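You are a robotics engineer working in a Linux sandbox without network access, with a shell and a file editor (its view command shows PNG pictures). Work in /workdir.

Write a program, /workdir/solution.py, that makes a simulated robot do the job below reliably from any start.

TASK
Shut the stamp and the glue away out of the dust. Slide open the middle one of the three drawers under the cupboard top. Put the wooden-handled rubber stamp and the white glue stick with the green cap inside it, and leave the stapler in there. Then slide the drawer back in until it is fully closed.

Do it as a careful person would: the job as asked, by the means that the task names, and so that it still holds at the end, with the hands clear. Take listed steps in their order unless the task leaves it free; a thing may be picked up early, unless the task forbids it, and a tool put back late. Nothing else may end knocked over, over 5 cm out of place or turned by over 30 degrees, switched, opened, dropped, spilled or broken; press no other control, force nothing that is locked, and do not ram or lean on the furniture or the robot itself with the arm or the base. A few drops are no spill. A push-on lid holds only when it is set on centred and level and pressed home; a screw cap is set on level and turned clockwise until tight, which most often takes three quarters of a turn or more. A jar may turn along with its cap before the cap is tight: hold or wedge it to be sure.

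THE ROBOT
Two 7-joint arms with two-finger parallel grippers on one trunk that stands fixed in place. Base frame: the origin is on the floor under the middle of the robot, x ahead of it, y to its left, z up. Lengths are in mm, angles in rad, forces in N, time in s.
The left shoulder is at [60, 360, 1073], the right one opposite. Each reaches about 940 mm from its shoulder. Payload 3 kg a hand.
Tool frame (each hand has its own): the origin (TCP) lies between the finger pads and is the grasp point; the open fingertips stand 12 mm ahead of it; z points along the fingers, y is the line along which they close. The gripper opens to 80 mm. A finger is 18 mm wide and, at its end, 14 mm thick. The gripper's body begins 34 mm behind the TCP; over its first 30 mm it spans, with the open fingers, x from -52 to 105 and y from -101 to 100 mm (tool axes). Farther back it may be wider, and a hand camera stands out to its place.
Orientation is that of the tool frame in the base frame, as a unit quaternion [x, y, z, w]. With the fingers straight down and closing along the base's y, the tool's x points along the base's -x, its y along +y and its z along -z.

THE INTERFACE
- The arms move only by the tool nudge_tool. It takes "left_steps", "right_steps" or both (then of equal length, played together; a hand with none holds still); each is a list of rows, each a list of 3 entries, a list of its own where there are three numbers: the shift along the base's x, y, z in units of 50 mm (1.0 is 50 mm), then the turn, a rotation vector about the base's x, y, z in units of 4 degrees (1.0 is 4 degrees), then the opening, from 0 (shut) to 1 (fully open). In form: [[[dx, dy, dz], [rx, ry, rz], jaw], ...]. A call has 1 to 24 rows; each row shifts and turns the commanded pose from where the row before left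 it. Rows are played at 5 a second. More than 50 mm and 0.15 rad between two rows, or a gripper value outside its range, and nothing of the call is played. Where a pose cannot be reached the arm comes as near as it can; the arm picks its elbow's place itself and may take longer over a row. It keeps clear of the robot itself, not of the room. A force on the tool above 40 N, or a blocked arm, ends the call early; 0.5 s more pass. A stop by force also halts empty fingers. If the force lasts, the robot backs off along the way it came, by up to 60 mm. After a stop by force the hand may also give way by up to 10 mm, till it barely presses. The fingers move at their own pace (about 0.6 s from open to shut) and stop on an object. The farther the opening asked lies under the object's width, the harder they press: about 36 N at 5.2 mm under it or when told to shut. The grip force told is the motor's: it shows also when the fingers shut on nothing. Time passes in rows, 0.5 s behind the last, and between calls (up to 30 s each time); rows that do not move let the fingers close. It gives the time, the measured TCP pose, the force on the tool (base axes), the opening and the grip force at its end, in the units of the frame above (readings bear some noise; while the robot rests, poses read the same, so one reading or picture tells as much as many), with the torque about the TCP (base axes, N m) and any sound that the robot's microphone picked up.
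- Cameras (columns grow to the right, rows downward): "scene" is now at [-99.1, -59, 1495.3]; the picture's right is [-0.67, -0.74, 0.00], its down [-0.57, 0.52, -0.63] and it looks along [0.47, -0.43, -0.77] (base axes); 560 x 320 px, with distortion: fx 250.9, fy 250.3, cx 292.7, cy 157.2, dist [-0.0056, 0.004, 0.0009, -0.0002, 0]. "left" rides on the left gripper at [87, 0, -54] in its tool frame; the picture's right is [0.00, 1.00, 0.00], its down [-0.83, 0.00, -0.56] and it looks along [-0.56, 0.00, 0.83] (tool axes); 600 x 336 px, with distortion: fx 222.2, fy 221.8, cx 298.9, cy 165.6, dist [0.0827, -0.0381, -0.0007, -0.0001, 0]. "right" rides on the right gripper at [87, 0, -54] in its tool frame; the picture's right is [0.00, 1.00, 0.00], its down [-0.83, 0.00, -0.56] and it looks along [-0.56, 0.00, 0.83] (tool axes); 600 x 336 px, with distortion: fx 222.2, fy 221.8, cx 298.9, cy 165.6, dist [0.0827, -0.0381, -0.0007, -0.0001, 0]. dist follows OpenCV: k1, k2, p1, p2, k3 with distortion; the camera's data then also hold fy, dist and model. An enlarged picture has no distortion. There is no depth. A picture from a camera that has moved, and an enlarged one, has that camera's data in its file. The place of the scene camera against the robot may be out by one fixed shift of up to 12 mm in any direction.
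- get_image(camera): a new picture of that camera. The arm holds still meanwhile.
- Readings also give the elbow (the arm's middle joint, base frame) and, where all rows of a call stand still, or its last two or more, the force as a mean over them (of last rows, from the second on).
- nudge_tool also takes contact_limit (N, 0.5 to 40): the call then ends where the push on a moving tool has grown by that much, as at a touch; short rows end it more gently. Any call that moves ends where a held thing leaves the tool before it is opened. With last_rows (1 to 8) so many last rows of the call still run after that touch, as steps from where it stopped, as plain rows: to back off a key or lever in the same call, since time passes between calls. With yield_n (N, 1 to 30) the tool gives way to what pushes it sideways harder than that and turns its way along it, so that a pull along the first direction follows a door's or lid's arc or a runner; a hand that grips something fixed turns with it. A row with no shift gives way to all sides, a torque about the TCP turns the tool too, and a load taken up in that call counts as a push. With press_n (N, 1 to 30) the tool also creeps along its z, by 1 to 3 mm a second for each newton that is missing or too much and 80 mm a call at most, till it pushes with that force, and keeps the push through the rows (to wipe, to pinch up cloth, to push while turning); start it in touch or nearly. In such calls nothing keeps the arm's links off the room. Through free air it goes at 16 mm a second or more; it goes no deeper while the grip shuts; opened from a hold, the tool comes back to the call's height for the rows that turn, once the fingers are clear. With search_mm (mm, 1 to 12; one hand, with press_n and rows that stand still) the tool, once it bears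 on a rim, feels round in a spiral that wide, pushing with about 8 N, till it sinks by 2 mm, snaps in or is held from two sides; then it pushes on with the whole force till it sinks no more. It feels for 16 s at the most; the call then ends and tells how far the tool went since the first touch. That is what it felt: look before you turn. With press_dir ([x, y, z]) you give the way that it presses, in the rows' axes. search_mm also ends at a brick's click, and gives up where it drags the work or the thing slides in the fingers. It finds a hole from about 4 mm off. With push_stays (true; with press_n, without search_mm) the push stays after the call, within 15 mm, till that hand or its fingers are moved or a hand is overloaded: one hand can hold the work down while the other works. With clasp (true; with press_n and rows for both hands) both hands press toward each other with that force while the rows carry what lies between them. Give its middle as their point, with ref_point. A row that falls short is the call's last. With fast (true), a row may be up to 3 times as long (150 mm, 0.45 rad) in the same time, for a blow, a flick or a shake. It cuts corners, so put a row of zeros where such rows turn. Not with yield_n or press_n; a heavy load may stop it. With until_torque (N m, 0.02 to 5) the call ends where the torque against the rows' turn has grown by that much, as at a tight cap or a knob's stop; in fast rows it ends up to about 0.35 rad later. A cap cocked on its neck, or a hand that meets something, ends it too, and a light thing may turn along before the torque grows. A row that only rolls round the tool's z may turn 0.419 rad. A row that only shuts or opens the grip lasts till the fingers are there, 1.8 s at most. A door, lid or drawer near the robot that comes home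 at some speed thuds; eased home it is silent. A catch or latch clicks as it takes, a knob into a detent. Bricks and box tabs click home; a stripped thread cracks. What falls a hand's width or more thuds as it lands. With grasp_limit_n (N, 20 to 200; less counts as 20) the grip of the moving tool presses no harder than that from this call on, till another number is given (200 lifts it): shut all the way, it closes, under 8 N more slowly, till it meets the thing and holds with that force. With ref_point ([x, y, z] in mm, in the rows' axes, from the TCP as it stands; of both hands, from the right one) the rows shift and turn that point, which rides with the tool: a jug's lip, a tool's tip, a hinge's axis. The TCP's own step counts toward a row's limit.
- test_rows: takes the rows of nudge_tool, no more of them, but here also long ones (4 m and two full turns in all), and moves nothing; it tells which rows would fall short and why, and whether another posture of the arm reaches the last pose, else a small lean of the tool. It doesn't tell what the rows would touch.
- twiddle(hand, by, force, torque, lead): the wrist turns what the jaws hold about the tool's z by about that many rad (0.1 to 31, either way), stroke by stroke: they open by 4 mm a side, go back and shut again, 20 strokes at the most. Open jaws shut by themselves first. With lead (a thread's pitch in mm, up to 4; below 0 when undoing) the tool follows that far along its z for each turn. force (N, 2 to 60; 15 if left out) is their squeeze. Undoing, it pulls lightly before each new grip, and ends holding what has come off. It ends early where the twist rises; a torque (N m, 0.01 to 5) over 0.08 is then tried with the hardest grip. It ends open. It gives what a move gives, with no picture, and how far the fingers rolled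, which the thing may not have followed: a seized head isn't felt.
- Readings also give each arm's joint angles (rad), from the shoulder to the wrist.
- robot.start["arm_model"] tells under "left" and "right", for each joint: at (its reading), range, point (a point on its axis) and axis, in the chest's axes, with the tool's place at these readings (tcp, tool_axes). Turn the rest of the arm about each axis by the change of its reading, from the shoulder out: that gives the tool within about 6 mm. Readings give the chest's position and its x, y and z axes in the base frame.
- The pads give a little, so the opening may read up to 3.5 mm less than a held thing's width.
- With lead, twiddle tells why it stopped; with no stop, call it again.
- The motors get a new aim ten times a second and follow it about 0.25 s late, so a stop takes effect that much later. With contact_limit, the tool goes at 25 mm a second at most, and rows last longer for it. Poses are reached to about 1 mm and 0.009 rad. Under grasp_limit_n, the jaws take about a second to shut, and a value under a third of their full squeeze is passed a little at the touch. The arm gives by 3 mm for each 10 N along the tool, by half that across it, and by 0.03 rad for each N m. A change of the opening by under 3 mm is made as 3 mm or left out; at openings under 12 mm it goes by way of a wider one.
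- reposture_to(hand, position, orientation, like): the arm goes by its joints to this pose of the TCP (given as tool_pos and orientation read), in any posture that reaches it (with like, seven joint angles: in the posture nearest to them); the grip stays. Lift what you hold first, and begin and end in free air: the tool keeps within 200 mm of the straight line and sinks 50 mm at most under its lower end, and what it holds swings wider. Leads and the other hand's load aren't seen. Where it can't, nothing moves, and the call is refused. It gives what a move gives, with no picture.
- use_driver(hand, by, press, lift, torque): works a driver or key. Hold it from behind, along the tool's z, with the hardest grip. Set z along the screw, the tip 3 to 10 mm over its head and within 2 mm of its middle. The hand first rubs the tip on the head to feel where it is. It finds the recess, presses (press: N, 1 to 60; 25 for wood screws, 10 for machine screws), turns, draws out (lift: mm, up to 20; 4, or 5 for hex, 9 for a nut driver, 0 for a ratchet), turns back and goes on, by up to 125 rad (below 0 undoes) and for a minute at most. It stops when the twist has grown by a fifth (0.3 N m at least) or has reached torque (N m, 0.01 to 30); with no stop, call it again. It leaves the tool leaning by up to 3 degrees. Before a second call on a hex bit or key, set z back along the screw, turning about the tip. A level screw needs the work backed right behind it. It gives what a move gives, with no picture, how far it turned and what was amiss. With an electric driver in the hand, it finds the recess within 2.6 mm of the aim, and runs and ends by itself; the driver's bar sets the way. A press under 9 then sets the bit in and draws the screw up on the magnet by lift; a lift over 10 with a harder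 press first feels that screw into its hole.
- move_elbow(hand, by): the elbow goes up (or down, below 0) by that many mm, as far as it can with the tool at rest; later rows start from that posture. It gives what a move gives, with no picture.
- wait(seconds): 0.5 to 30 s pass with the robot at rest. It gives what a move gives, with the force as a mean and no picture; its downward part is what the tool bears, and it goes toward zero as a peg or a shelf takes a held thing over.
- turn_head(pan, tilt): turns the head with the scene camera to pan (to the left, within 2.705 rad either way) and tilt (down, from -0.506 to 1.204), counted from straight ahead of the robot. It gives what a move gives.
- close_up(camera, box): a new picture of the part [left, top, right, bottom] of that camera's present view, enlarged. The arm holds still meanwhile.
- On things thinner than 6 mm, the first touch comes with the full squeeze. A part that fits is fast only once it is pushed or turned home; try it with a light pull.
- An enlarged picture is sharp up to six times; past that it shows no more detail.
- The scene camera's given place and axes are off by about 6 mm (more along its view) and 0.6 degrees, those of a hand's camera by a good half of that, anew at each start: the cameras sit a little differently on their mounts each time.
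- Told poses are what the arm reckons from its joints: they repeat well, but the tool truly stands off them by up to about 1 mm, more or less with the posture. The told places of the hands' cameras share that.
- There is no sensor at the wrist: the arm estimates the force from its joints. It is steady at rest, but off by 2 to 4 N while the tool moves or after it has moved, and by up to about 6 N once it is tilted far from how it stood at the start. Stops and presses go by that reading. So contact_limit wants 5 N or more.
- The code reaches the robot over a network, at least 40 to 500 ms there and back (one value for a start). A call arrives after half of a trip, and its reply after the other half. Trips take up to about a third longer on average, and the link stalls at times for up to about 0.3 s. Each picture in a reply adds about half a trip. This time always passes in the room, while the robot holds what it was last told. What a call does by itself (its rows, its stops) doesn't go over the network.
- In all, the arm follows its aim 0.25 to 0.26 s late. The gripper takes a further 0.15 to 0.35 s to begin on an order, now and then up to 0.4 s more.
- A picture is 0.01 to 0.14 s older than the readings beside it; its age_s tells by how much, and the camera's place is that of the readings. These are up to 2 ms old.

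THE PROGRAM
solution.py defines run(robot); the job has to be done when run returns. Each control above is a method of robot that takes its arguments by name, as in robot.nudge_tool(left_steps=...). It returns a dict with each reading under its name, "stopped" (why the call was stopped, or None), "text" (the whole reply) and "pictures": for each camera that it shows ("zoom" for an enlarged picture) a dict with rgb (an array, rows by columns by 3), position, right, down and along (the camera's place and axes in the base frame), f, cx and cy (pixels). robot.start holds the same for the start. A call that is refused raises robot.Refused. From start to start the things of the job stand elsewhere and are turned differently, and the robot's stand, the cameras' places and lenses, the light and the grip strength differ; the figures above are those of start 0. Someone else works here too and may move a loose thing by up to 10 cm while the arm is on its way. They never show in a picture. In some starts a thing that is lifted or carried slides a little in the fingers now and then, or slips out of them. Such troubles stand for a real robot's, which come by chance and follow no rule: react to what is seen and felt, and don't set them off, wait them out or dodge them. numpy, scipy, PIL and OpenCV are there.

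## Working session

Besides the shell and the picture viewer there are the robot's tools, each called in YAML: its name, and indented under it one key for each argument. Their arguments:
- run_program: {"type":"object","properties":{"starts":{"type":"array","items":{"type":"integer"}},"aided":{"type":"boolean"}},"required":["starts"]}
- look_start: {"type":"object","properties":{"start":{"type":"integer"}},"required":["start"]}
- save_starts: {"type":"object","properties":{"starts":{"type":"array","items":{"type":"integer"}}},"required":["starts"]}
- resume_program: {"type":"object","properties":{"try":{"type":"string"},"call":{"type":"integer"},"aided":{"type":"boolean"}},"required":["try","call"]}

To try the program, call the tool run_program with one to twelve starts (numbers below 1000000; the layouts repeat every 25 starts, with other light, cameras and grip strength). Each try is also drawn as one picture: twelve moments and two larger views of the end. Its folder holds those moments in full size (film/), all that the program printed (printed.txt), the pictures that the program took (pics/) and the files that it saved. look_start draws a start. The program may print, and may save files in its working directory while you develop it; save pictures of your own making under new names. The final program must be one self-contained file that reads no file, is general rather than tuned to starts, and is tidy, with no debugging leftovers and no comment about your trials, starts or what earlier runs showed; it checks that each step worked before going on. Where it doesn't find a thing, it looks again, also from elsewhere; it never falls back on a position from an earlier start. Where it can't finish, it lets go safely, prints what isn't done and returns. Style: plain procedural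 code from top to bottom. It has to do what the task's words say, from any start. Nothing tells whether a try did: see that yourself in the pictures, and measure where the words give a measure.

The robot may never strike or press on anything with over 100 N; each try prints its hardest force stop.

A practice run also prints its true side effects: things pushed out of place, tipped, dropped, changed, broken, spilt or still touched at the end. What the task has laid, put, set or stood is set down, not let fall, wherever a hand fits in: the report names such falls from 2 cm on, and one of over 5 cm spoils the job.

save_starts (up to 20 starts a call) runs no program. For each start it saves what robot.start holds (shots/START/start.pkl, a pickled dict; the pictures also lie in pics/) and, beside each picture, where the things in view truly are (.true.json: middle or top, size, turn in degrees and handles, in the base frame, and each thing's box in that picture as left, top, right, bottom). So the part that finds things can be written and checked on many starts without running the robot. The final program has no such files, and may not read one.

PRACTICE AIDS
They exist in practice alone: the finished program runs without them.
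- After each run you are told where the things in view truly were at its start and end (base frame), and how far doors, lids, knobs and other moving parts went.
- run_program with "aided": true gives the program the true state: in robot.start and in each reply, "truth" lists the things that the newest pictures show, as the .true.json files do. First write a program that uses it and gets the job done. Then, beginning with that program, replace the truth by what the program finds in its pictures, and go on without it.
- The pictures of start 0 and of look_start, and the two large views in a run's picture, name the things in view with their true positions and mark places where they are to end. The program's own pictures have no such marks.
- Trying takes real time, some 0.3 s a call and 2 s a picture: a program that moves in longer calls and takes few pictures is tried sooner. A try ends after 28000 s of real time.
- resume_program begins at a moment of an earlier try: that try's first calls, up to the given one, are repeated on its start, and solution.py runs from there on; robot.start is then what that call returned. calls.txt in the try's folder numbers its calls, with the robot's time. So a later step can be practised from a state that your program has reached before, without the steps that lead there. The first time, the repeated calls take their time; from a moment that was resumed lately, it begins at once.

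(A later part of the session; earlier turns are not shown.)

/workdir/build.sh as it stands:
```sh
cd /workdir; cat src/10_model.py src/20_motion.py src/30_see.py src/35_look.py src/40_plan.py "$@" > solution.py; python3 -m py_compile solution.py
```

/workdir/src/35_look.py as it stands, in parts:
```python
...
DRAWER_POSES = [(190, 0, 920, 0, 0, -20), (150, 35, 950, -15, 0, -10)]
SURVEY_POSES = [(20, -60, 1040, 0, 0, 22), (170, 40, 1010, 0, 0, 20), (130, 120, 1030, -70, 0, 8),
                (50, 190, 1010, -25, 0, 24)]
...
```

View /tmp/a.png

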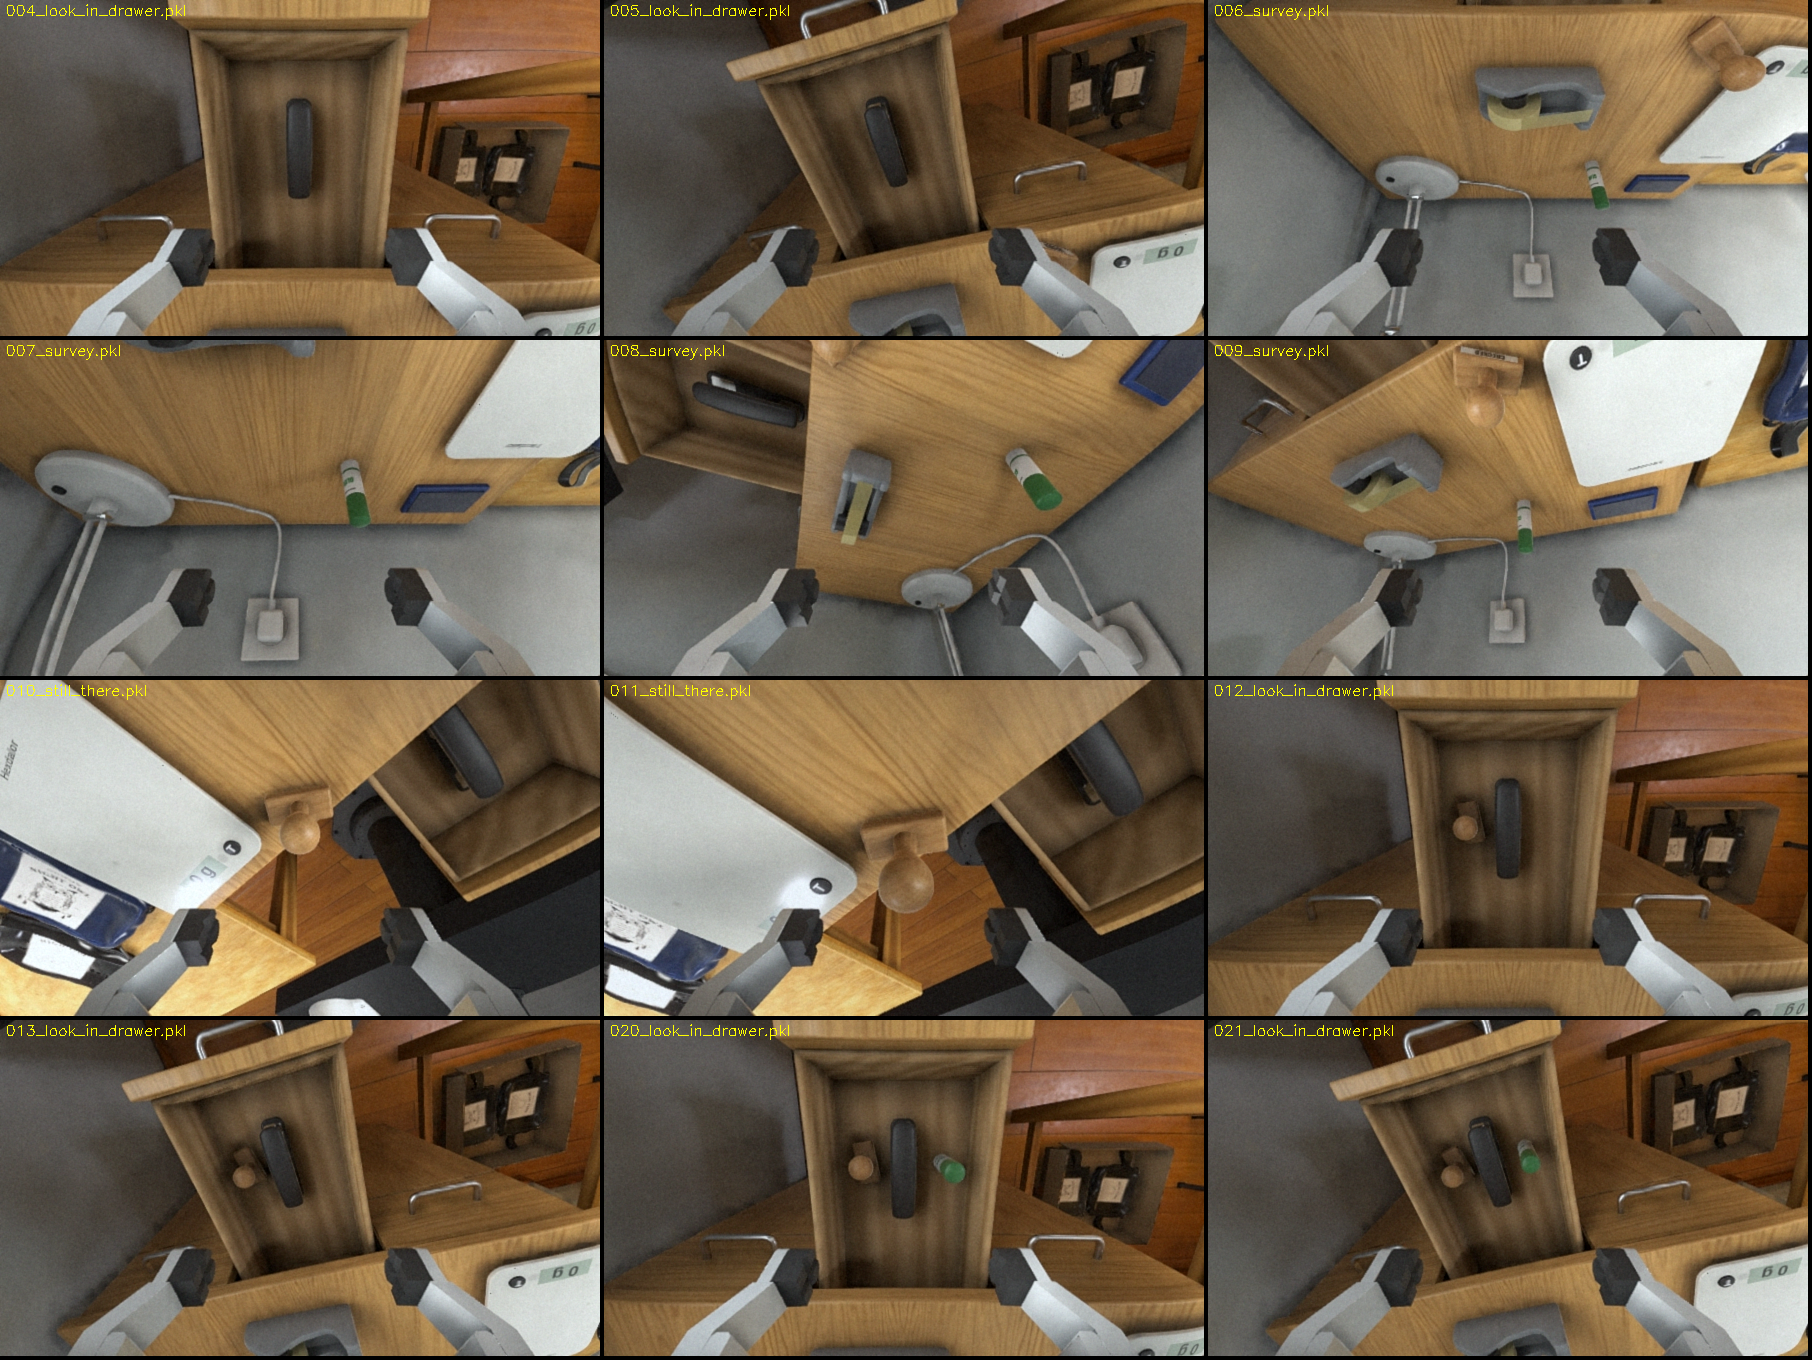

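```bash
cd /workdir && sed -i 's/(130, 120, 1030, -70, 0, 8)/(120, 150, 1040, -70, 0, -2)/' src/35_look.py && sh build.sh dev/hooks.py && python3 dev/smoke.py 0 6 15 16 3
```

```text
0 g>in/0 s>in/0 sim 184 cpu 4
6 g>in/0 s>in/0 sim 182 cpu 4
15 NOWAY[ 120.  150. 1040.  -70.    0.   -2.] g>in/0 NOWAY[ 120.  150. 1040.  -70.    0.   -2.] s>in/0 sim 146 cpu 3
16 g>in/0 s>in/0 sim 190 cpu 4
3 g>in/0 s>in/0 sim 195 cpu 3
```

run_program:
  starts: [27,28,35,36,37,38,39,40,41,42,43,44]
  aided: true

```text
start 27: the program ran to its end; ended at 365 s after 153 calls; force stops 0; side effects: none; picture: runs/016_start27/film.png
truly, at the start (base frame, mm): middle cupboard drawer middle [761.0, -245.0, 685.0], slid to 0.0 (shut 0.0, open 290.0); rubber stamp middle [930.0, -108.0, 839.0], turned -148.0 degrees; glue stick middle [881.0, -237.0, 848.0], turned -34.0 degrees; parcel scale tare button middle [621.0, -75.0, 819.0], slid to -0.0 (shut 0.0, open 2.0); parcel scale middle [707.0, -20.0, 809.0], turned -90.0 degrees; tape dispenser middle [690.0, -270.0, 836.0], turned -90.0 degrees; desk lamp middle [831.0, -500.0, 1028.0], turned -90.0 degrees; left cupboard drawer middle [759.0, -11.0, 685.0], slid to 0.0 (shut 0.0, open 290.0); right cupboard drawer middle [759.0, -479.0, 685.0], slid to 0.0 (shut 0.0, open 290.0)
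truly, at the end (base frame, mm): middle cupboard drawer middle [761.0, -245.0, 685.0], slid to 0.1 (shut 0.0, open 290.0); rubber stamp middle [755.0, -305.0, 688.0], turned -175.0 degrees; glue stick middle [858.0, -175.0, 813.0], turned 20.0 degrees; parcel scale tare button middle [621.0, -75.0, 819.0], slid to -0.0 (shut 0.0, open 2.0); tape dispenser middle [690.0, -270.0, 836.0], turned -90.0 degrees; parcel scale middle [707.0, -20.0, 809.0], turned -90.0 degrees
truly, parts that move: middle cupboard drawer slides from 0 (shut) to 290 (open) mm: 0 at the start, 0 to 278 on the way, 0.1 at the end; parcel scale tare button slides from 0 (shut) to 2 (open) mm: -0 at the start, -0 to -0 on the way, -0 at the end; left cupboard drawer slides from 0 (shut) to 290 (open) mm: 0 at the start, 0 to 0 on the way, 0 at the end; right cupboard drawer slides from 0 (shut) to 290 (open) mm: 0 at the start, 0 to 0 on the way, 0 at the end; left cupboard door turns from 0 (shut) to 90 (open) degrees: 0 at the start, 0 to 0 on the way, 0 at the end; right cupboard door turns from 0 (shut) to 90 (open) degrees: 0 at the start, 0 to 0 on the way, 0 at the end; stapler arm turns from 0 (shut) to 9 (open) degrees: -0 at the start, -0 to -0 on the way, -0 at the end; desk lamp switch slides from 0 (shut) to 2 (open) mm: -0 at the start, -0 to -0 on the way, -0 at the end
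G   STOP 127.4 ['drive', 'rise', 'move_thing'] [880.8, -237.3, 966.3] stopped in row 7 (right hand): the held thing left the tool; the commanded pose is now the measured one
S rest+2; S in+2; shut True 0.6 t 360
Not done: the glue was not seen in the drawer.

start 28: the program ran to its end; ended at 278 s after 128 calls; force stops 0; side effects: none; picture: runs/016_start28/film.png
truly, at the start (base frame, mm): middle cupboard drawer middle [811.0, -295.0, 685.0], slid to 0.0 (shut 0.0, open 290.0); rubber stamp middle [911.0, -343.0, 839.0], turned -132.0 degrees; glue stick middle [836.0, -320.0, 848.0], turned -141.0 degrees; parcel scale tare button middle [704.0, -192.0, 819.0], slid to -0.0 (shut 0.0, open 2.0); parcel scale middle [790.0, -137.0, 809.0], turned -90.0 degrees; tape dispenser middle [740.0, -320.0, 836.0], turned -90.0 degrees; left cupboard drawer middle [809.0, -61.0, 685.0], slid to 0.0 (shut 0.0, open 290.0)
truly, at the end (base frame, mm): middle cupboard drawer middle [811.0, -295.0, 685.0], slid to 0.1 (shut 0.0, open 290.0); glue stick middle [804.0, -241.0, 697.0], turned 174.0 degrees; parcel scale tare button middle [704.0, -192.0, 819.0], slid to -0.0 (shut 0.0, open 2.0); tape dispenser middle [740.0, -320.0, 836.0], turned -90.0 degrees; parcel scale middle [790.0, -137.0, 809.0], turned -90.0 degrees
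truly, parts that move: middle cupboard drawer slides from 0 (shut) to 290 (open) mm: 0 at the start, 0 to 276.3 on the way, 0.1 at the end; parcel scale tare button slides from 0 (shut) to 2 (open) mm: -0 at the start, -0 to -0 on the way, -0 at the end; left cupboard drawer slides from 0 (shut) to 290 (open) mm: 0 at the start, 0 to 0 on the way, 0 at the end; right cupboard drawer slides from 0 (shut) to 290 (open) mm: 0 at the start, 0 to 0 on the way, 0 at the end; left cupboard door turns from 0 (shut) to 90 (open) degrees: 0 at the start, 0 to 0 on the way, 0 at the end; right cupboard door turns from 0 (shut) to 90 (open) degrees: 0 at the start, 0 to 0 on the way, 0 at the end; stapler arm turns from 0 (shut) to 9 (open) degrees: -0 at the start, -0 to -0 on the way, -0 at the end; desk lamp switch slides from 0 (shut) to 2 (open) mm: -0 at the start, -0 to -0 on the way, -0 at the end
G in-1; S in+0; shut True 0.3 t 275

start 35: the program ran to its end; ended at 277 s after 128 calls; force stops 0; side effects: none; picture: runs/016_start35/film.png
truly, at the start (base frame, mm): middle cupboard drawer middle [761.0, -245.0, 685.0], slid to 0.0 (shut 0.0, open 290.0); rubber stamp middle [861.0, -271.0, 839.0], turned -28.0 degrees; glue stick middle [925.0, -215.0, 848.0], turned -81.0 degrees; parcel scale tare button middle [654.0, -114.0, 819.0], slid to -0.0 (shut 0.0, open 2.0); parcel scale middle [740.0, -59.0, 809.0], turned -90.0 degrees; tape dispenser middle [690.0, -270.0, 836.0], turned -90.0 degrees; left cupboard drawer middle [759.0, -11.0, 685.0], slid to 0.0 (shut 0.0, open 290.0)
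truly, at the end (base frame, mm): middle cupboard drawer middle [761.0, -245.0, 685.0], slid to 0.0 (shut 0.0, open 290.0); rubber stamp middle [757.0, -303.0, 688.0], turned -12.0 degrees; glue stick middle [745.0, -190.0, 697.0], turned 39.0 degrees; parcel scale tare button middle [654.0, -114.0, 819.0], slid to -0.0 (shut 0.0, open 2.0); tape dispenser middle [690.0, -270.0, 836.0], turned -90.0 degrees; parcel scale middle [740.0, -59.0, 809.0], turned -90.0 degrees
truly, parts that move: middle cupboard drawer slides from 0 (shut) to 290 (open) mm: 0 at the start, 0 to 279.6 on the way, 0 at the end; parcel scale tare button slides from 0 (shut) to 2 (open) mm: -0 at the start, -0 to -0 on the way, -0 at the end; left cupboard drawer slides from 0 (shut) to 290 (open) mm: 0 at the start, 0 to 0 on the way, 0 at the end; right cupboard drawer slides from 0 (shut) to 290 (open) mm: 0 at the start, 0 to 0 on the way, 0 at the end; left cupboard door turns from 0 (shut) to 90 (open) degrees: 0 at the start, 0 to 0 on the way, 0 at the end; right cupboard door turns from 0 (shut) to 90 (open) degrees: 0 at the start, 0 to 0 on the way, 0 at the end; stapler arm turns from 0 (shut) to 9 (open) degrees: -0 at the start, -0 to -0 on the way, -0 at the end; desk lamp switch slides from 0 (shut) to 2 (open) mm: -0 at the start, -0 to -0 on the way, -0 at the end
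S in-0; G in+1; shut True 0.5 t 274

start 36: the program ran to its end; ended at 289 s after 126 calls; force stops 0; side effects: none; picture: runs/016_start36/film.png
truly, at the start (base frame, mm): middle cupboard drawer middle [711.0, -195.0, 685.0], slid to 0.0 (shut 0.0, open 290.0); rubber stamp middle [806.0, -167.0, 839.0], turned 80.0 degrees; glue stick middle [777.0, -282.0, 848.0], turned -53.0 degrees; parcel scale tare button middle [650.0, -25.0, 819.0], slid to -0.0 (shut 0.0, open 2.0); tape dispenser middle [640.0, -220.0, 836.0], turned -90.0 degrees; parcel scale middle [736.0, 30.0, 809.0], turned -90.0 degrees; left cupboard drawer middle [709.0, 39.0, 685.0], slid to 0.0 (shut 0.0, open 290.0); desk lamp middle [781.0, -450.0, 1028.0], turned -90.0 degrees
truly, at the end (base frame, mm): middle cupboard drawer middle [711.0, -195.0, 685.0], slid to 0.0 (shut 0.0, open 290.0); glue stick middle [709.0, -254.0, 697.0], turned -54.0 degrees; tape dispenser middle [640.0, -220.0, 836.0], turned -90.0 degrees; parcel scale tare button middle [650.0, -25.0, 819.0], slid to -0.0 (shut 0.0, open 2.0)
truly, parts that move: middle cupboard drawer slides from 0 (shut) to 290 (open) mm: 0 at the start, 0 to 278.7 on the way, 0 at the end; parcel scale tare button slides from 0 (shut) to 2 (open) mm: -0 at the start, -0 to -0 on the way, -0 at the end; left cupboard drawer slides from 0 (shut) to 290 (open) mm: 0 at the start, 0 to 0 on the way, 0 at the end; right cupboard drawer slides from 0 (shut) to 290 (open) mm: 0 at the start, 0 to 0 on the way, 0 at the end; left cupboard door turns from 0 (shut) to 90 (open) degrees: 0 at the start, 0 to 0 on the way, 0 at the end; right cupboard door turns from 0 (shut) to 90 (open) degrees: 0 at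 the start, 0 to 0 on the way, 0 at the end; stapler arm turns from 0 (shut) to 9 (open) degrees: -0 at the start, -0 to -0 on the way, -0 at the end; desk lamp switch slides from 0 (shut) to 2 (open) mm: -0 at the start, -0 to -0 on the way, -0 at the end
G in-0; S in+1; shut True 0.1 t 286

start 37: the program ran to its end; ended at 319 s after 149 calls; force stops 0; side effects: none; picture: runs/016_start37/film.png
truly, at the start (base frame, mm): middle cupboard drawer middle [711.0, -295.0, 685.0], slid to 0.0 (shut 0.0, open 290.0); rubber stamp middle [936.0, -251.0, 839.0], turned 68.0 degrees; glue stick middle [719.0, -262.0, 848.0], turned 68.0 degrees; parcel scale tare button middle [552.0, -125.0, 819.0], slid to -0.0 (shut 0.0, open 2.0); parcel scale middle [638.0, -70.0, 809.0], turned -90.0 degrees; tape dispenser middle [640.0, -320.0, 836.0], turned -90.0 degrees
truly, at the end (base frame, mm): middle cupboard drawer middle [711.0, -295.0, 685.0], slid to 0.0 (shut 0.0, open 290.0); rubber stamp middle [707.0, -351.0, 688.0], turned 8.0 degrees; parcel scale tare button middle [552.0, -125.0, 819.0], slid to -0.0 (shut 0.0, open 2.0); tape dispenser middle [640.0, -320.0, 836.0], turned -90.0 degrees; parcel scale middle [638.0, -70.0, 809.0], turned -90.0 degrees
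truly, parts that move: middle cupboard drawer slides from 0 (shut) to 290 (open) mm: 0 at the start, 0 to 277.5 on the way, 0 at the end; parcel scale tare button slides from 0 (shut) to 2 (open) mm: -0 at the start, -0 to -0 on the way, -0 at the end; right cupboard drawer slides from 0 (shut) to 290 (open) mm: 0 at the start, 0 to 0 on the way, 0 at the end; left cupboard drawer slides from 0 (shut) to 290 (open) mm: 0 at the start, 0 to 0 on the way, 0 at the end; left cupboard door turns from 0 (shut) to 90 (open) degrees: 0 at the start, 0 to 0 on the way, 0 at the end; right cupboard door turns from 0 (shut) to 90 (open) degrees: 0 at the start, 0 to 0 on the way, 0 at the end; stapler arm turns from 0 (shut) to 9 (open) degrees: -0 at the start, -0 to -0 on the way, -0 at the end; desk lamp switch slides from 0 (shut) to 2 (open) mm: -0 at the start, -0 to -0 on the way, -0 at the end
G in-0; S rest+0; S in-0; shut True 0.4 t 316

start 38: the program ran to its end; ended at 281 s after 124 calls; force stops 0; side effects: none; picture: runs/016_start38/film.png
truly, at the start (base frame, mm): middle cupboard drawer middle [711.0, -245.0, 685.0], slid to 0.0 (shut 0.0, open 290.0); rubber stamp middle [753.0, -172.0, 839.0], turned 144.0 degrees; glue stick middle [678.0, -143.0, 848.0], turned -60.0 degrees; parcel scale tare button middle [604.0, -12.0, 819.0], slid to -0.0 (shut 0.0, open 2.0); parcel scale middle [690.0, 43.0, 809.0], turned -90.0 degrees; tape dispenser middle [640.0, -270.0, 836.0], turned -90.0 degrees; left cupboard drawer middle [709.0, -12.0, 685.0], slid to 0.0 (shut 0.0, open 290.0); owl pouch middle [727.0, 286.0, 759.0], its own corners [[614.0, 368.0, 762.0], [609.0, 222.0, 766.0], [649.0, 197.0, 761.0], [914.0, 281.0,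 762.0]], 98% lying open
truly, at the end (base frame, mm): middle cupboard drawer middle [711.0, -245.0, 685.0], slid to -0.0 (shut 0.0, open 290.0); glue stick middle [704.0, -303.0, 697.0], turned -59.0 degrees; tape dispenser middle [640.0, -270.0, 836.0], turned -90.0 degrees; parcel scale tare button middle [604.0, -12.0, 819.0], slid to -0.0 (shut 0.0, open 2.0); parcel scale middle [690.0, 43.0, 809.0], turned -90.0 degrees
truly, parts that move: middle cupboard drawer slides from 0 (shut) to 290 (open) mm: 0 at the start, 0 to 277.8 on the way, -0 at the end; parcel scale tare button slides from 0 (shut) to 2 (open) mm: -0 at the start, -0 to -0 on the way, -0 at the end; left cupboard drawer slides from 0 (shut) to 290 (open) mm: 0 at the start, 0 to 0 on the way, 0 at the end; right cupboard drawer slides from 0 (shut) to 290 (open) mm: 0 at the start, 0 to 0 on the way, 0 at the end; left cupboard door turns from 0 (shut) to 90 (open) degrees: 0 at the start, 0 to 0 on the way, 0 at the end; right cupboard door turns from 0 (shut) to 90 (open) degrees: 0 at the start, 0 to 0 on the way, 0 at the end; stapler arm turns from 0 (shut) to 9 (open) degrees: -0 at the start, -0 to -0 on the way, -0 at the end; desk lamp switch slides from 0 (shut) to 2 (open) mm: -0 at the start, -0 to -0 on the way, -0 at the end
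G in+0; S in+1;   SOUND 262.0 ['drive', 'slide_by_handle', 'shut_drawer'] ['heard: thud']
shut True 0.3 t 277

start 39: the program ran to its end; ended at 291 s after 124 calls; force stops 0; side effects: none; picture: runs/016_start39/film.png
truly, at the start (base frame, mm): middle cupboard drawer middle [711.0, -295.0, 685.0], slid to 0.0 (shut 0.0, open 290.0); rubber stamp middle [812.0, -311.0, 839.0], turned -11.0 degrees; glue stick middle [864.0, -417.0, 848.0], turned 90.0 degrees; parcel scale tare button middle [575.0, -125.0, 819.0], slid to -0.0 (shut 0.0, open 2.0); parcel scale middle [661.0, -70.0, 809.0], turned -90.0 degrees; tape dispenser middle [640.0, -320.0, 836.0], turned -90.0 degrees; left cupboard drawer middle [709.0, -61.0, 685.0], slid to 0.0 (shut 0.0, open 290.0); owl pouch middle [727.0, 236.0, 759.0], its own corners [[614.0, 318.0, 762.0], [609.0, 172.0, 766.0], [649.0, 147.0, 761.0], [914.0, 231.0, 762.0]], 98% lying open; ink pad middle [900.0, -20.0, 807.0], turned -90.0 degrees
truly, at the end (base frame, mm): middle cupboard drawer middle [711.0, -295.0, 685.0], slid to 0.0 (shut 0.0, open 290.0); rubber stamp middle [705.0, -357.0, 688.0], turned -11.0 degrees; glue stick middle [703.0, -240.0, 697.0], turned -136.0 degrees; parcel scale tare button middle [575.0, -125.0, 819.0], slid to -0.0 (shut 0.0, open 2.0); tape dispenser middle [640.0, -320.0, 836.0], turned -90.0 degrees; parcel scale middle [661.0, -70.0, 809.0], turned -90.0 degrees
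truly, parts that move: middle cupboard drawer slides from 0 (shut) to 290 (open) mm: 0 at the start, 0 to 277.7 on the way, 0 at the end; parcel scale tare button slides from 0 (shut) to 2 (open) mm: -0 at the start, -0 to -0 on the way, -0 at the end; left cupboard drawer slides from 0 (shut) to 290 (open) mm: 0 at the start, 0 to 0 on the way, 0 at the end; right cupboard drawer slides from 0 (shut) to 290 (open) mm: 0 at the start, 0 to 0 on the way, 0 at the end; left cupboard door turns from 0 (shut) to 90 (open) degrees: 0 at the start, 0 to 0 on the way, 0 at the end; right cupboard door turns from 0 (shut) to 90 (open) degrees: 0 at the start, 0 to 0 on the way, 0 at the end; stapler arm turns from 0 (shut) to 9 (open) degrees: -0 at the start, -0 to -0 on the way, -0 at the end; desk lamp switch slides from 0 (shut) to 2 (open) mm: -0 at the start, -0 to -0 on the way, -0 at the end
S in-1; G in-1; shut True 0.2 t 288

start 40: the program ran to its end; ended at 229 s after 101 calls; force stops 0; side effects: none; picture: runs/016_start40/film.png
truly, at the start (base frame, mm): middle cupboard drawer middle [861.0, -245.0, 685.0], slid to 0.0 (shut 0.0, open 290.0); rubber stamp middle [902.0, -256.0, 839.0], turned -72.0 degrees; glue stick middle [768.0, -153.0, 848.0], turned -109.0 degrees; parcel scale tare button middle [754.0, -12.0, 819.0], slid to -0.0 (shut 0.0, open 2.0); tape dispenser middle [790.0, -270.0, 836.0], turned -90.0 degrees
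truly, at the end (base frame, mm): middle cupboard drawer middle [861.0, -245.0, 685.0], slid to 0.0 (shut 0.0, open 290.0); glue stick middle [853.0, -187.0, 697.0], turned -109.0 degrees; tape dispenser middle [790.0, -270.0, 836.0], turned -90.0 degrees; parcel scale tare button middle [754.0, -12.0, 819.0], slid to -0.0 (shut 0.0, open 2.0)
truly, parts that move: middle cupboard drawer slides from 0 (shut) to 290 (open) mm: 0 at the start, 0 to 276.7 on the way, 0 at the end; parcel scale tare button slides from 0 (shut) to 2 (open) mm: -0 at the start, -0 to -0 on the way, -0 at the end; right cupboard drawer slides from 0 (shut) to 290 (open) mm: 0 at the start, 0 to 0 on the way, 0 at the end; left cupboard drawer slides from 0 (shut) to 290 (open) mm: 0 at the start, 0 to 0 on the way, 0 at the end; left cupboard door turns from 0 (shut) to 90 (open) degrees: 0 at the start, 0 to 0 on the way, 0 at the end; right cupboard door turns from 0 (shut) to 90 (open) degrees: 0 at the start, 0 to 0 on the way, 0 at the end; stapler arm turns from 0 (shut) to 9 (open) degrees: -0 at the start, -0 to -0 on the way, -0 at the end; desk lamp switch slides from 0 (shut) to 2 (open) mm: -0 at the start, -0 to -0 on the way, -0 at the end
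G in-1; S in+0;   SOUND 209.6 ['drive', 'slide_by_handle', 'shut_drawer'] ['heard: thud']
shut True 0.5 t 225

start 41: the program ran to its end; ended at 278 s after 127 calls; force stops 0; side effects: none; picture: runs/016_start41/film.png
truly, at the start (base frame, mm): middle cupboard drawer middle [811.0, -195.0, 685.0], slid to 0.0 (shut 0.0, open 290.0); rubber stamp middle [834.0, -73.0, 839.0], turned 157.0 degrees; glue stick middle [705.0, -88.0, 848.0], turned -178.0 degrees; parcel scale tare button middle [704.0, 38.0, 819.0], slid to -0.0 (shut 0.0, open 2.0); parcel scale middle [790.0, 93.0, 809.0], turned -90.0 degrees; tape dispenser middle [740.0, -220.0, 836.0], turned -90.0 degrees; left cupboard drawer middle [809.0, 38.0, 685.0], slid to 0.0 (shut 0.0, open 290.0)
truly, at the end (base frame, mm): middle cupboard drawer middle [811.0, -195.0, 685.0], slid to 0.0 (shut 0.0, open 290.0); rubber stamp middle [805.0, -256.0, 688.0], turned 21.0 degrees; glue stick middle [805.0, -138.0, 697.0], turned -179.0 degrees; tape dispenser middle [740.0, -220.0, 836.0], turned -90.0 degrees; parcel scale tare button middle [704.0, 38.0, 819.0], slid to -0.0 (shut 0.0, open 2.0)
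truly, parts that move: middle cupboard drawer slides from 0 (shut) to 290 (open) mm: 0 at the start, 0 to 278.3 on the way, 0 at the end; parcel scale tare button slides from 0 (shut) to 2 (open) mm: -0 at the start, -0 to -0 on the way, -0 at the end; left cupboard drawer slides from 0 (shut) to 290 (open) mm: 0 at the start, 0 to 0 on the way, 0 at the end; right cupboard drawer slides from 0 (shut) to 290 (open) mm: 0 at the start, 0 to 0 on the way, 0 at the end; left cupboard door turns from 0 (shut) to 90 (open) degrees: 0 at the start, 0 to 0 on the way, 0 at the end; right cupboard door turns from 0 (shut) to 90 (open) degrees: 0 at the start, 0 to 0 on the way, 0 at the end; stapler arm turns from 0 (shut) to 9 (open) degrees: -0 at the start, -0 to -0 on the way, -0 at the end; desk lamp switch slides from 0 (shut) to 2 (open) mm: -0 at the start, -0 to -0 on the way, -0 at the end
G in-1; S in-0;   SOUND 258.7 ['drive', 'slide_by_handle', 'shut_drawer'] ['heard: thud']
shut True 0.5 t 275

start 42: the program ran to its end; ended at 283 s after 131 calls; force stops 0; side effects: none; picture: runs/016_start42/film.png
truly, at the start (base frame, mm): middle cupboard drawer middle [761.0, -245.0, 685.0], slid to 0.0 (shut 0.0, open 290.0); rubber stamp middle [918.0, -75.0, 839.0], turned 140.0 degrees; glue stick middle [772.0, -370.0, 848.0], turned -95.0 degrees; parcel scale tare button middle [654.0, -122.0, 819.0], slid to -0.0 (shut 0.0, open 2.0); parcel scale middle [740.0, -67.0, 809.0], turned -90.0 degrees; tape dispenser middle [690.0, -270.0, 836.0], turned -90.0 degrees; left cupboard drawer middle [759.0, -11.0, 685.0], slid to 0.0 (shut 0.0, open 290.0); ink pad middle [950.0, 30.0, 807.0], turned -90.0 degrees
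truly, at the end (base frame, mm): middle cupboard drawer middle [761.0, -245.0, 685.0], slid to 0.0 (shut 0.0, open 290.0); rubber stamp middle [881.0, -136.0, 816.0], turned 148.0 degrees; glue stick middle [755.0, -191.0, 697.0], turned 54.0 degrees; parcel scale tare button middle [654.0, -122.0, 819.0], slid to -0.0 (shut 0.0, open 2.0); tape dispenser middle [690.0, -270.0, 836.0], turned -90.0 degrees; parcel scale middle [740.0, -67.0, 809.0], turned -90.0 degrees
truly, parts that move: middle cupboard drawer slides from 0 (shut) to 290 (open) mm: 0 at the start, 0 to 279.5 on the way, 0 at the end; parcel scale tare button slides from 0 (shut) to 2 (open) mm: -0 at the start, -0 to -0 on the way, -0 at the end; left cupboard drawer slides from 0 (shut) to 290 (open) mm: 0 at the start, 0 to 0 on the way, 0 at the end; right cupboard drawer slides from 0 (shut) to 290 (open) mm: 0 at the start, 0 to 0 on the way, 0 at the end; left cupboard door turns from 0 (shut) to 90 (open) degrees: 0 at the start, 0 to 0 on the way, 0 at the end; right cupboard door turns from 0 (shut) to 90 (open) degrees: 0 at the start, 0 to 0 on the way, 0 at the end; stapler arm turns from 0 (shut) to 9 (open) degrees: -0 at the start, -0 to -0 on the way, -0 at the end; desk lamp switch slides from 0 (shut) to 2 (open) mm: -0 at the start, -0 to -0 on the way, -0 at the end
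G in-1; S   STOP 181.5 ['drive', 'rise', 'move_thing'] [913.6, -75.4, 943.3] stopped in row 6 (right hand): the held thing left the tool; the commanded pose is now the measured one
  SOUND 266.3 ['drive', 'slide_by_handle', 'shut_drawer'] ['heard: thud']
shut True 0.5 t 279
Not done: the stamp was not seen in the drawer.

start 43: the program ran to its end; ended at 285 s after 128 calls; force stops 0; side effects: none; picture: runs/016_start43/film.png
truly, at the start (base frame, mm): middle cupboard drawer middle [761.0, -195.0, 685.0], slid to 0.0 (shut 0.0, open 290.0); rubber stamp middle [865.0, -109.0, 839.0], turned -93.0 degrees; glue stick middle [771.0, -228.0, 848.0], turned 78.0 degrees; parcel scale tare button middle [695.0, -25.0, 819.0], slid to -0.0 (shut 0.0, open 2.0); tape dispenser middle [690.0, -220.0, 836.0], turned -90.0 degrees; parcel scale middle [781.0, 30.0, 809.0], turned -90.0 degrees; left cupboard drawer middle [759.0, 38.0, 685.0], slid to 0.0 (shut 0.0, open 290.0)
truly, at the end (base frame, mm): middle cupboard drawer middle [761.0, -195.0, 685.0], slid to -0.0 (shut 0.0, open 290.0); rubber stamp middle [768.0, -140.0, 688.0], turned 12.0 degrees; glue stick middle [756.0, -253.0, 697.0], turned 19.0 degrees; tape dispenser middle [690.0, -220.0, 836.0], turned -90.0 degrees; parcel scale tare button middle [695.0, -25.0, 819.0], slid to -0.0 (shut 0.0, open 2.0)
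truly, parts that move: middle cupboard drawer slides from 0 (shut) to 290 (open) mm: 0 at the start, 0 to 279.7 on the way, -0 at the end; parcel scale tare button slides from 0 (shut) to 2 (open) mm: -0 at the start, -0 to -0 on the way, -0 at the end; left cupboard drawer slides from 0 (shut) to 290 (open) mm: 0 at the start, 0 to 0 on the way, 0 at the end; right cupboard drawer slides from 0 (shut) to 290 (open) mm: 0 at the start, 0 to 0 on the way, 0 at the end; left cupboard door turns from 0 (shut) to 90 (open) degrees: 0 at the start, 0 to 0 on the way, 0 at the end; right cupboard door turns from 0 (shut) to 90 (open) degrees: 0 at the start, 0 to 0 on the way, 0 at the end; stapler arm turns from 0 (shut) to 9 (open) degrees: -0 at the start, -0 to -0 on the way, -0 at the end; desk lamp switch slides from 0 (shut) to 2 (open) mm: -0 at the start, -0 to -0 on the way, -0 at the end
G in-0; S in-0; shut True 0.2 t 282

start 44: the program ran to its end; ended at 508 s after 226 calls; force stops 0; side effects: none; picture: runs/016_start44/film.png
truly, at the start (base frame, mm): middle cupboard drawer middle [711.0, -145.0, 685.0], slid to 0.0 (shut 0.0, open 290.0); rubber stamp middle [797.0, -161.0, 839.0], turned -92.0 degrees; glue stick middle [745.0, -101.0, 848.0], turned 65.0 degrees; parcel scale tare button middle [639.0, 25.0, 819.0], slid to -0.0 (shut 0.0, open 2.0); parcel scale middle [725.0, 80.0, 809.0], turned -90.0 degrees; tape dispenser middle [640.0, -170.0, 836.0], turned -90.0 degrees; left cupboard drawer middle [709.0, 89.0, 685.0], slid to 0.0 (shut 0.0, open 290.0); ink pad middle [900.0, 130.0, 807.0], turned -90.0 degrees; desk lamp middle [781.0, -400.0, 1028.0], turned -90.0 degrees; owl pouch middle [727.0, 386.0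, 759.0], its own corners [[614.0, 468.0, 762.0], [609.0, 322.0, 766.0], [649.0, 297.0, 761.0], [914.0, 381.0, 762.0]], 98% lying open; right cupboard drawer middle [709.0, -379.0, 685.0], slid to 0.0 (shut 0.0, open 290.0); desk lamp switch middle [853.0, -447.0, 822.0], slid to -0.0 (shut 0.0, open 2.0)
truly, at the end (base frame, mm): middle cupboard drawer middle [711.0, -145.0, 685.0], slid to 0.0 (shut 0.0, open 290.0); rubber stamp middle [703.0, -205.0, 688.0], turned -2.0 degrees; glue stick middle [704.0, -89.0, 697.0], turned 103.0 degrees; tape dispenser middle [640.0, -170.0, 836.0], turned -90.0 degrees; parcel scale tare button middle [639.0, 25.0, 819.0], slid to -0.0 (shut 0.0, open 2.0)
truly, parts that move: middle cupboard drawer slides from 0 (shut) to 290 (open) mm: 0 at the start, 0 to 276.9 on the way, 0 at the end; parcel scale tare button slides from 0 (shut) to 2 (open) mm: -0 at the start, -0 to -0 on the way, -0 at the end; left cupboard drawer slides from 0 (shut) to 290 (open) mm: 0 at the start, 0 to 0 on the way, 0 at the end; right cupboard drawer slides from 0 (shut) to 290 (open) mm: 0 at the start, 0 to 0 on the way, 0 at the end; desk lamp switch slides from 0 (shut) to 2 (open) mm: -0 at the start, -0 to -0 on the way, -0 at the end; left cupboard door turns from 0 (shut) to 90 (open) degrees: 0 at the start, 0 to 0 on the way, 0 at the end; right cupboard door turns from 0 (shut) to 90 (open) degrees: 0 at the start, 0 to 0 on the way, 0 at the end; stapler arm turns from 0 (shut) to 9 (open) degrees: -0 at the start, -0 to -0 on the way, -0 at the end
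G   STOP 121.9 ['drive', 'move_thing', 'fill_drawer'] [681.3, -122.4, 980.8] stopped in row 3 (right hand): the held thing left the tool; the commanded pose is now the measured one
  SOUND 121.9 ['drive', 'move_thing', 'fill_drawer'] ['heard: thud']
S in-0; G rest-0; G rest-0; G rest+3; G in-1;   SOUND 488.8 ['drive', 'slide_by_handle', 'shut_drawer'] ['heard: thud']
shut True 0.3 t 505
```

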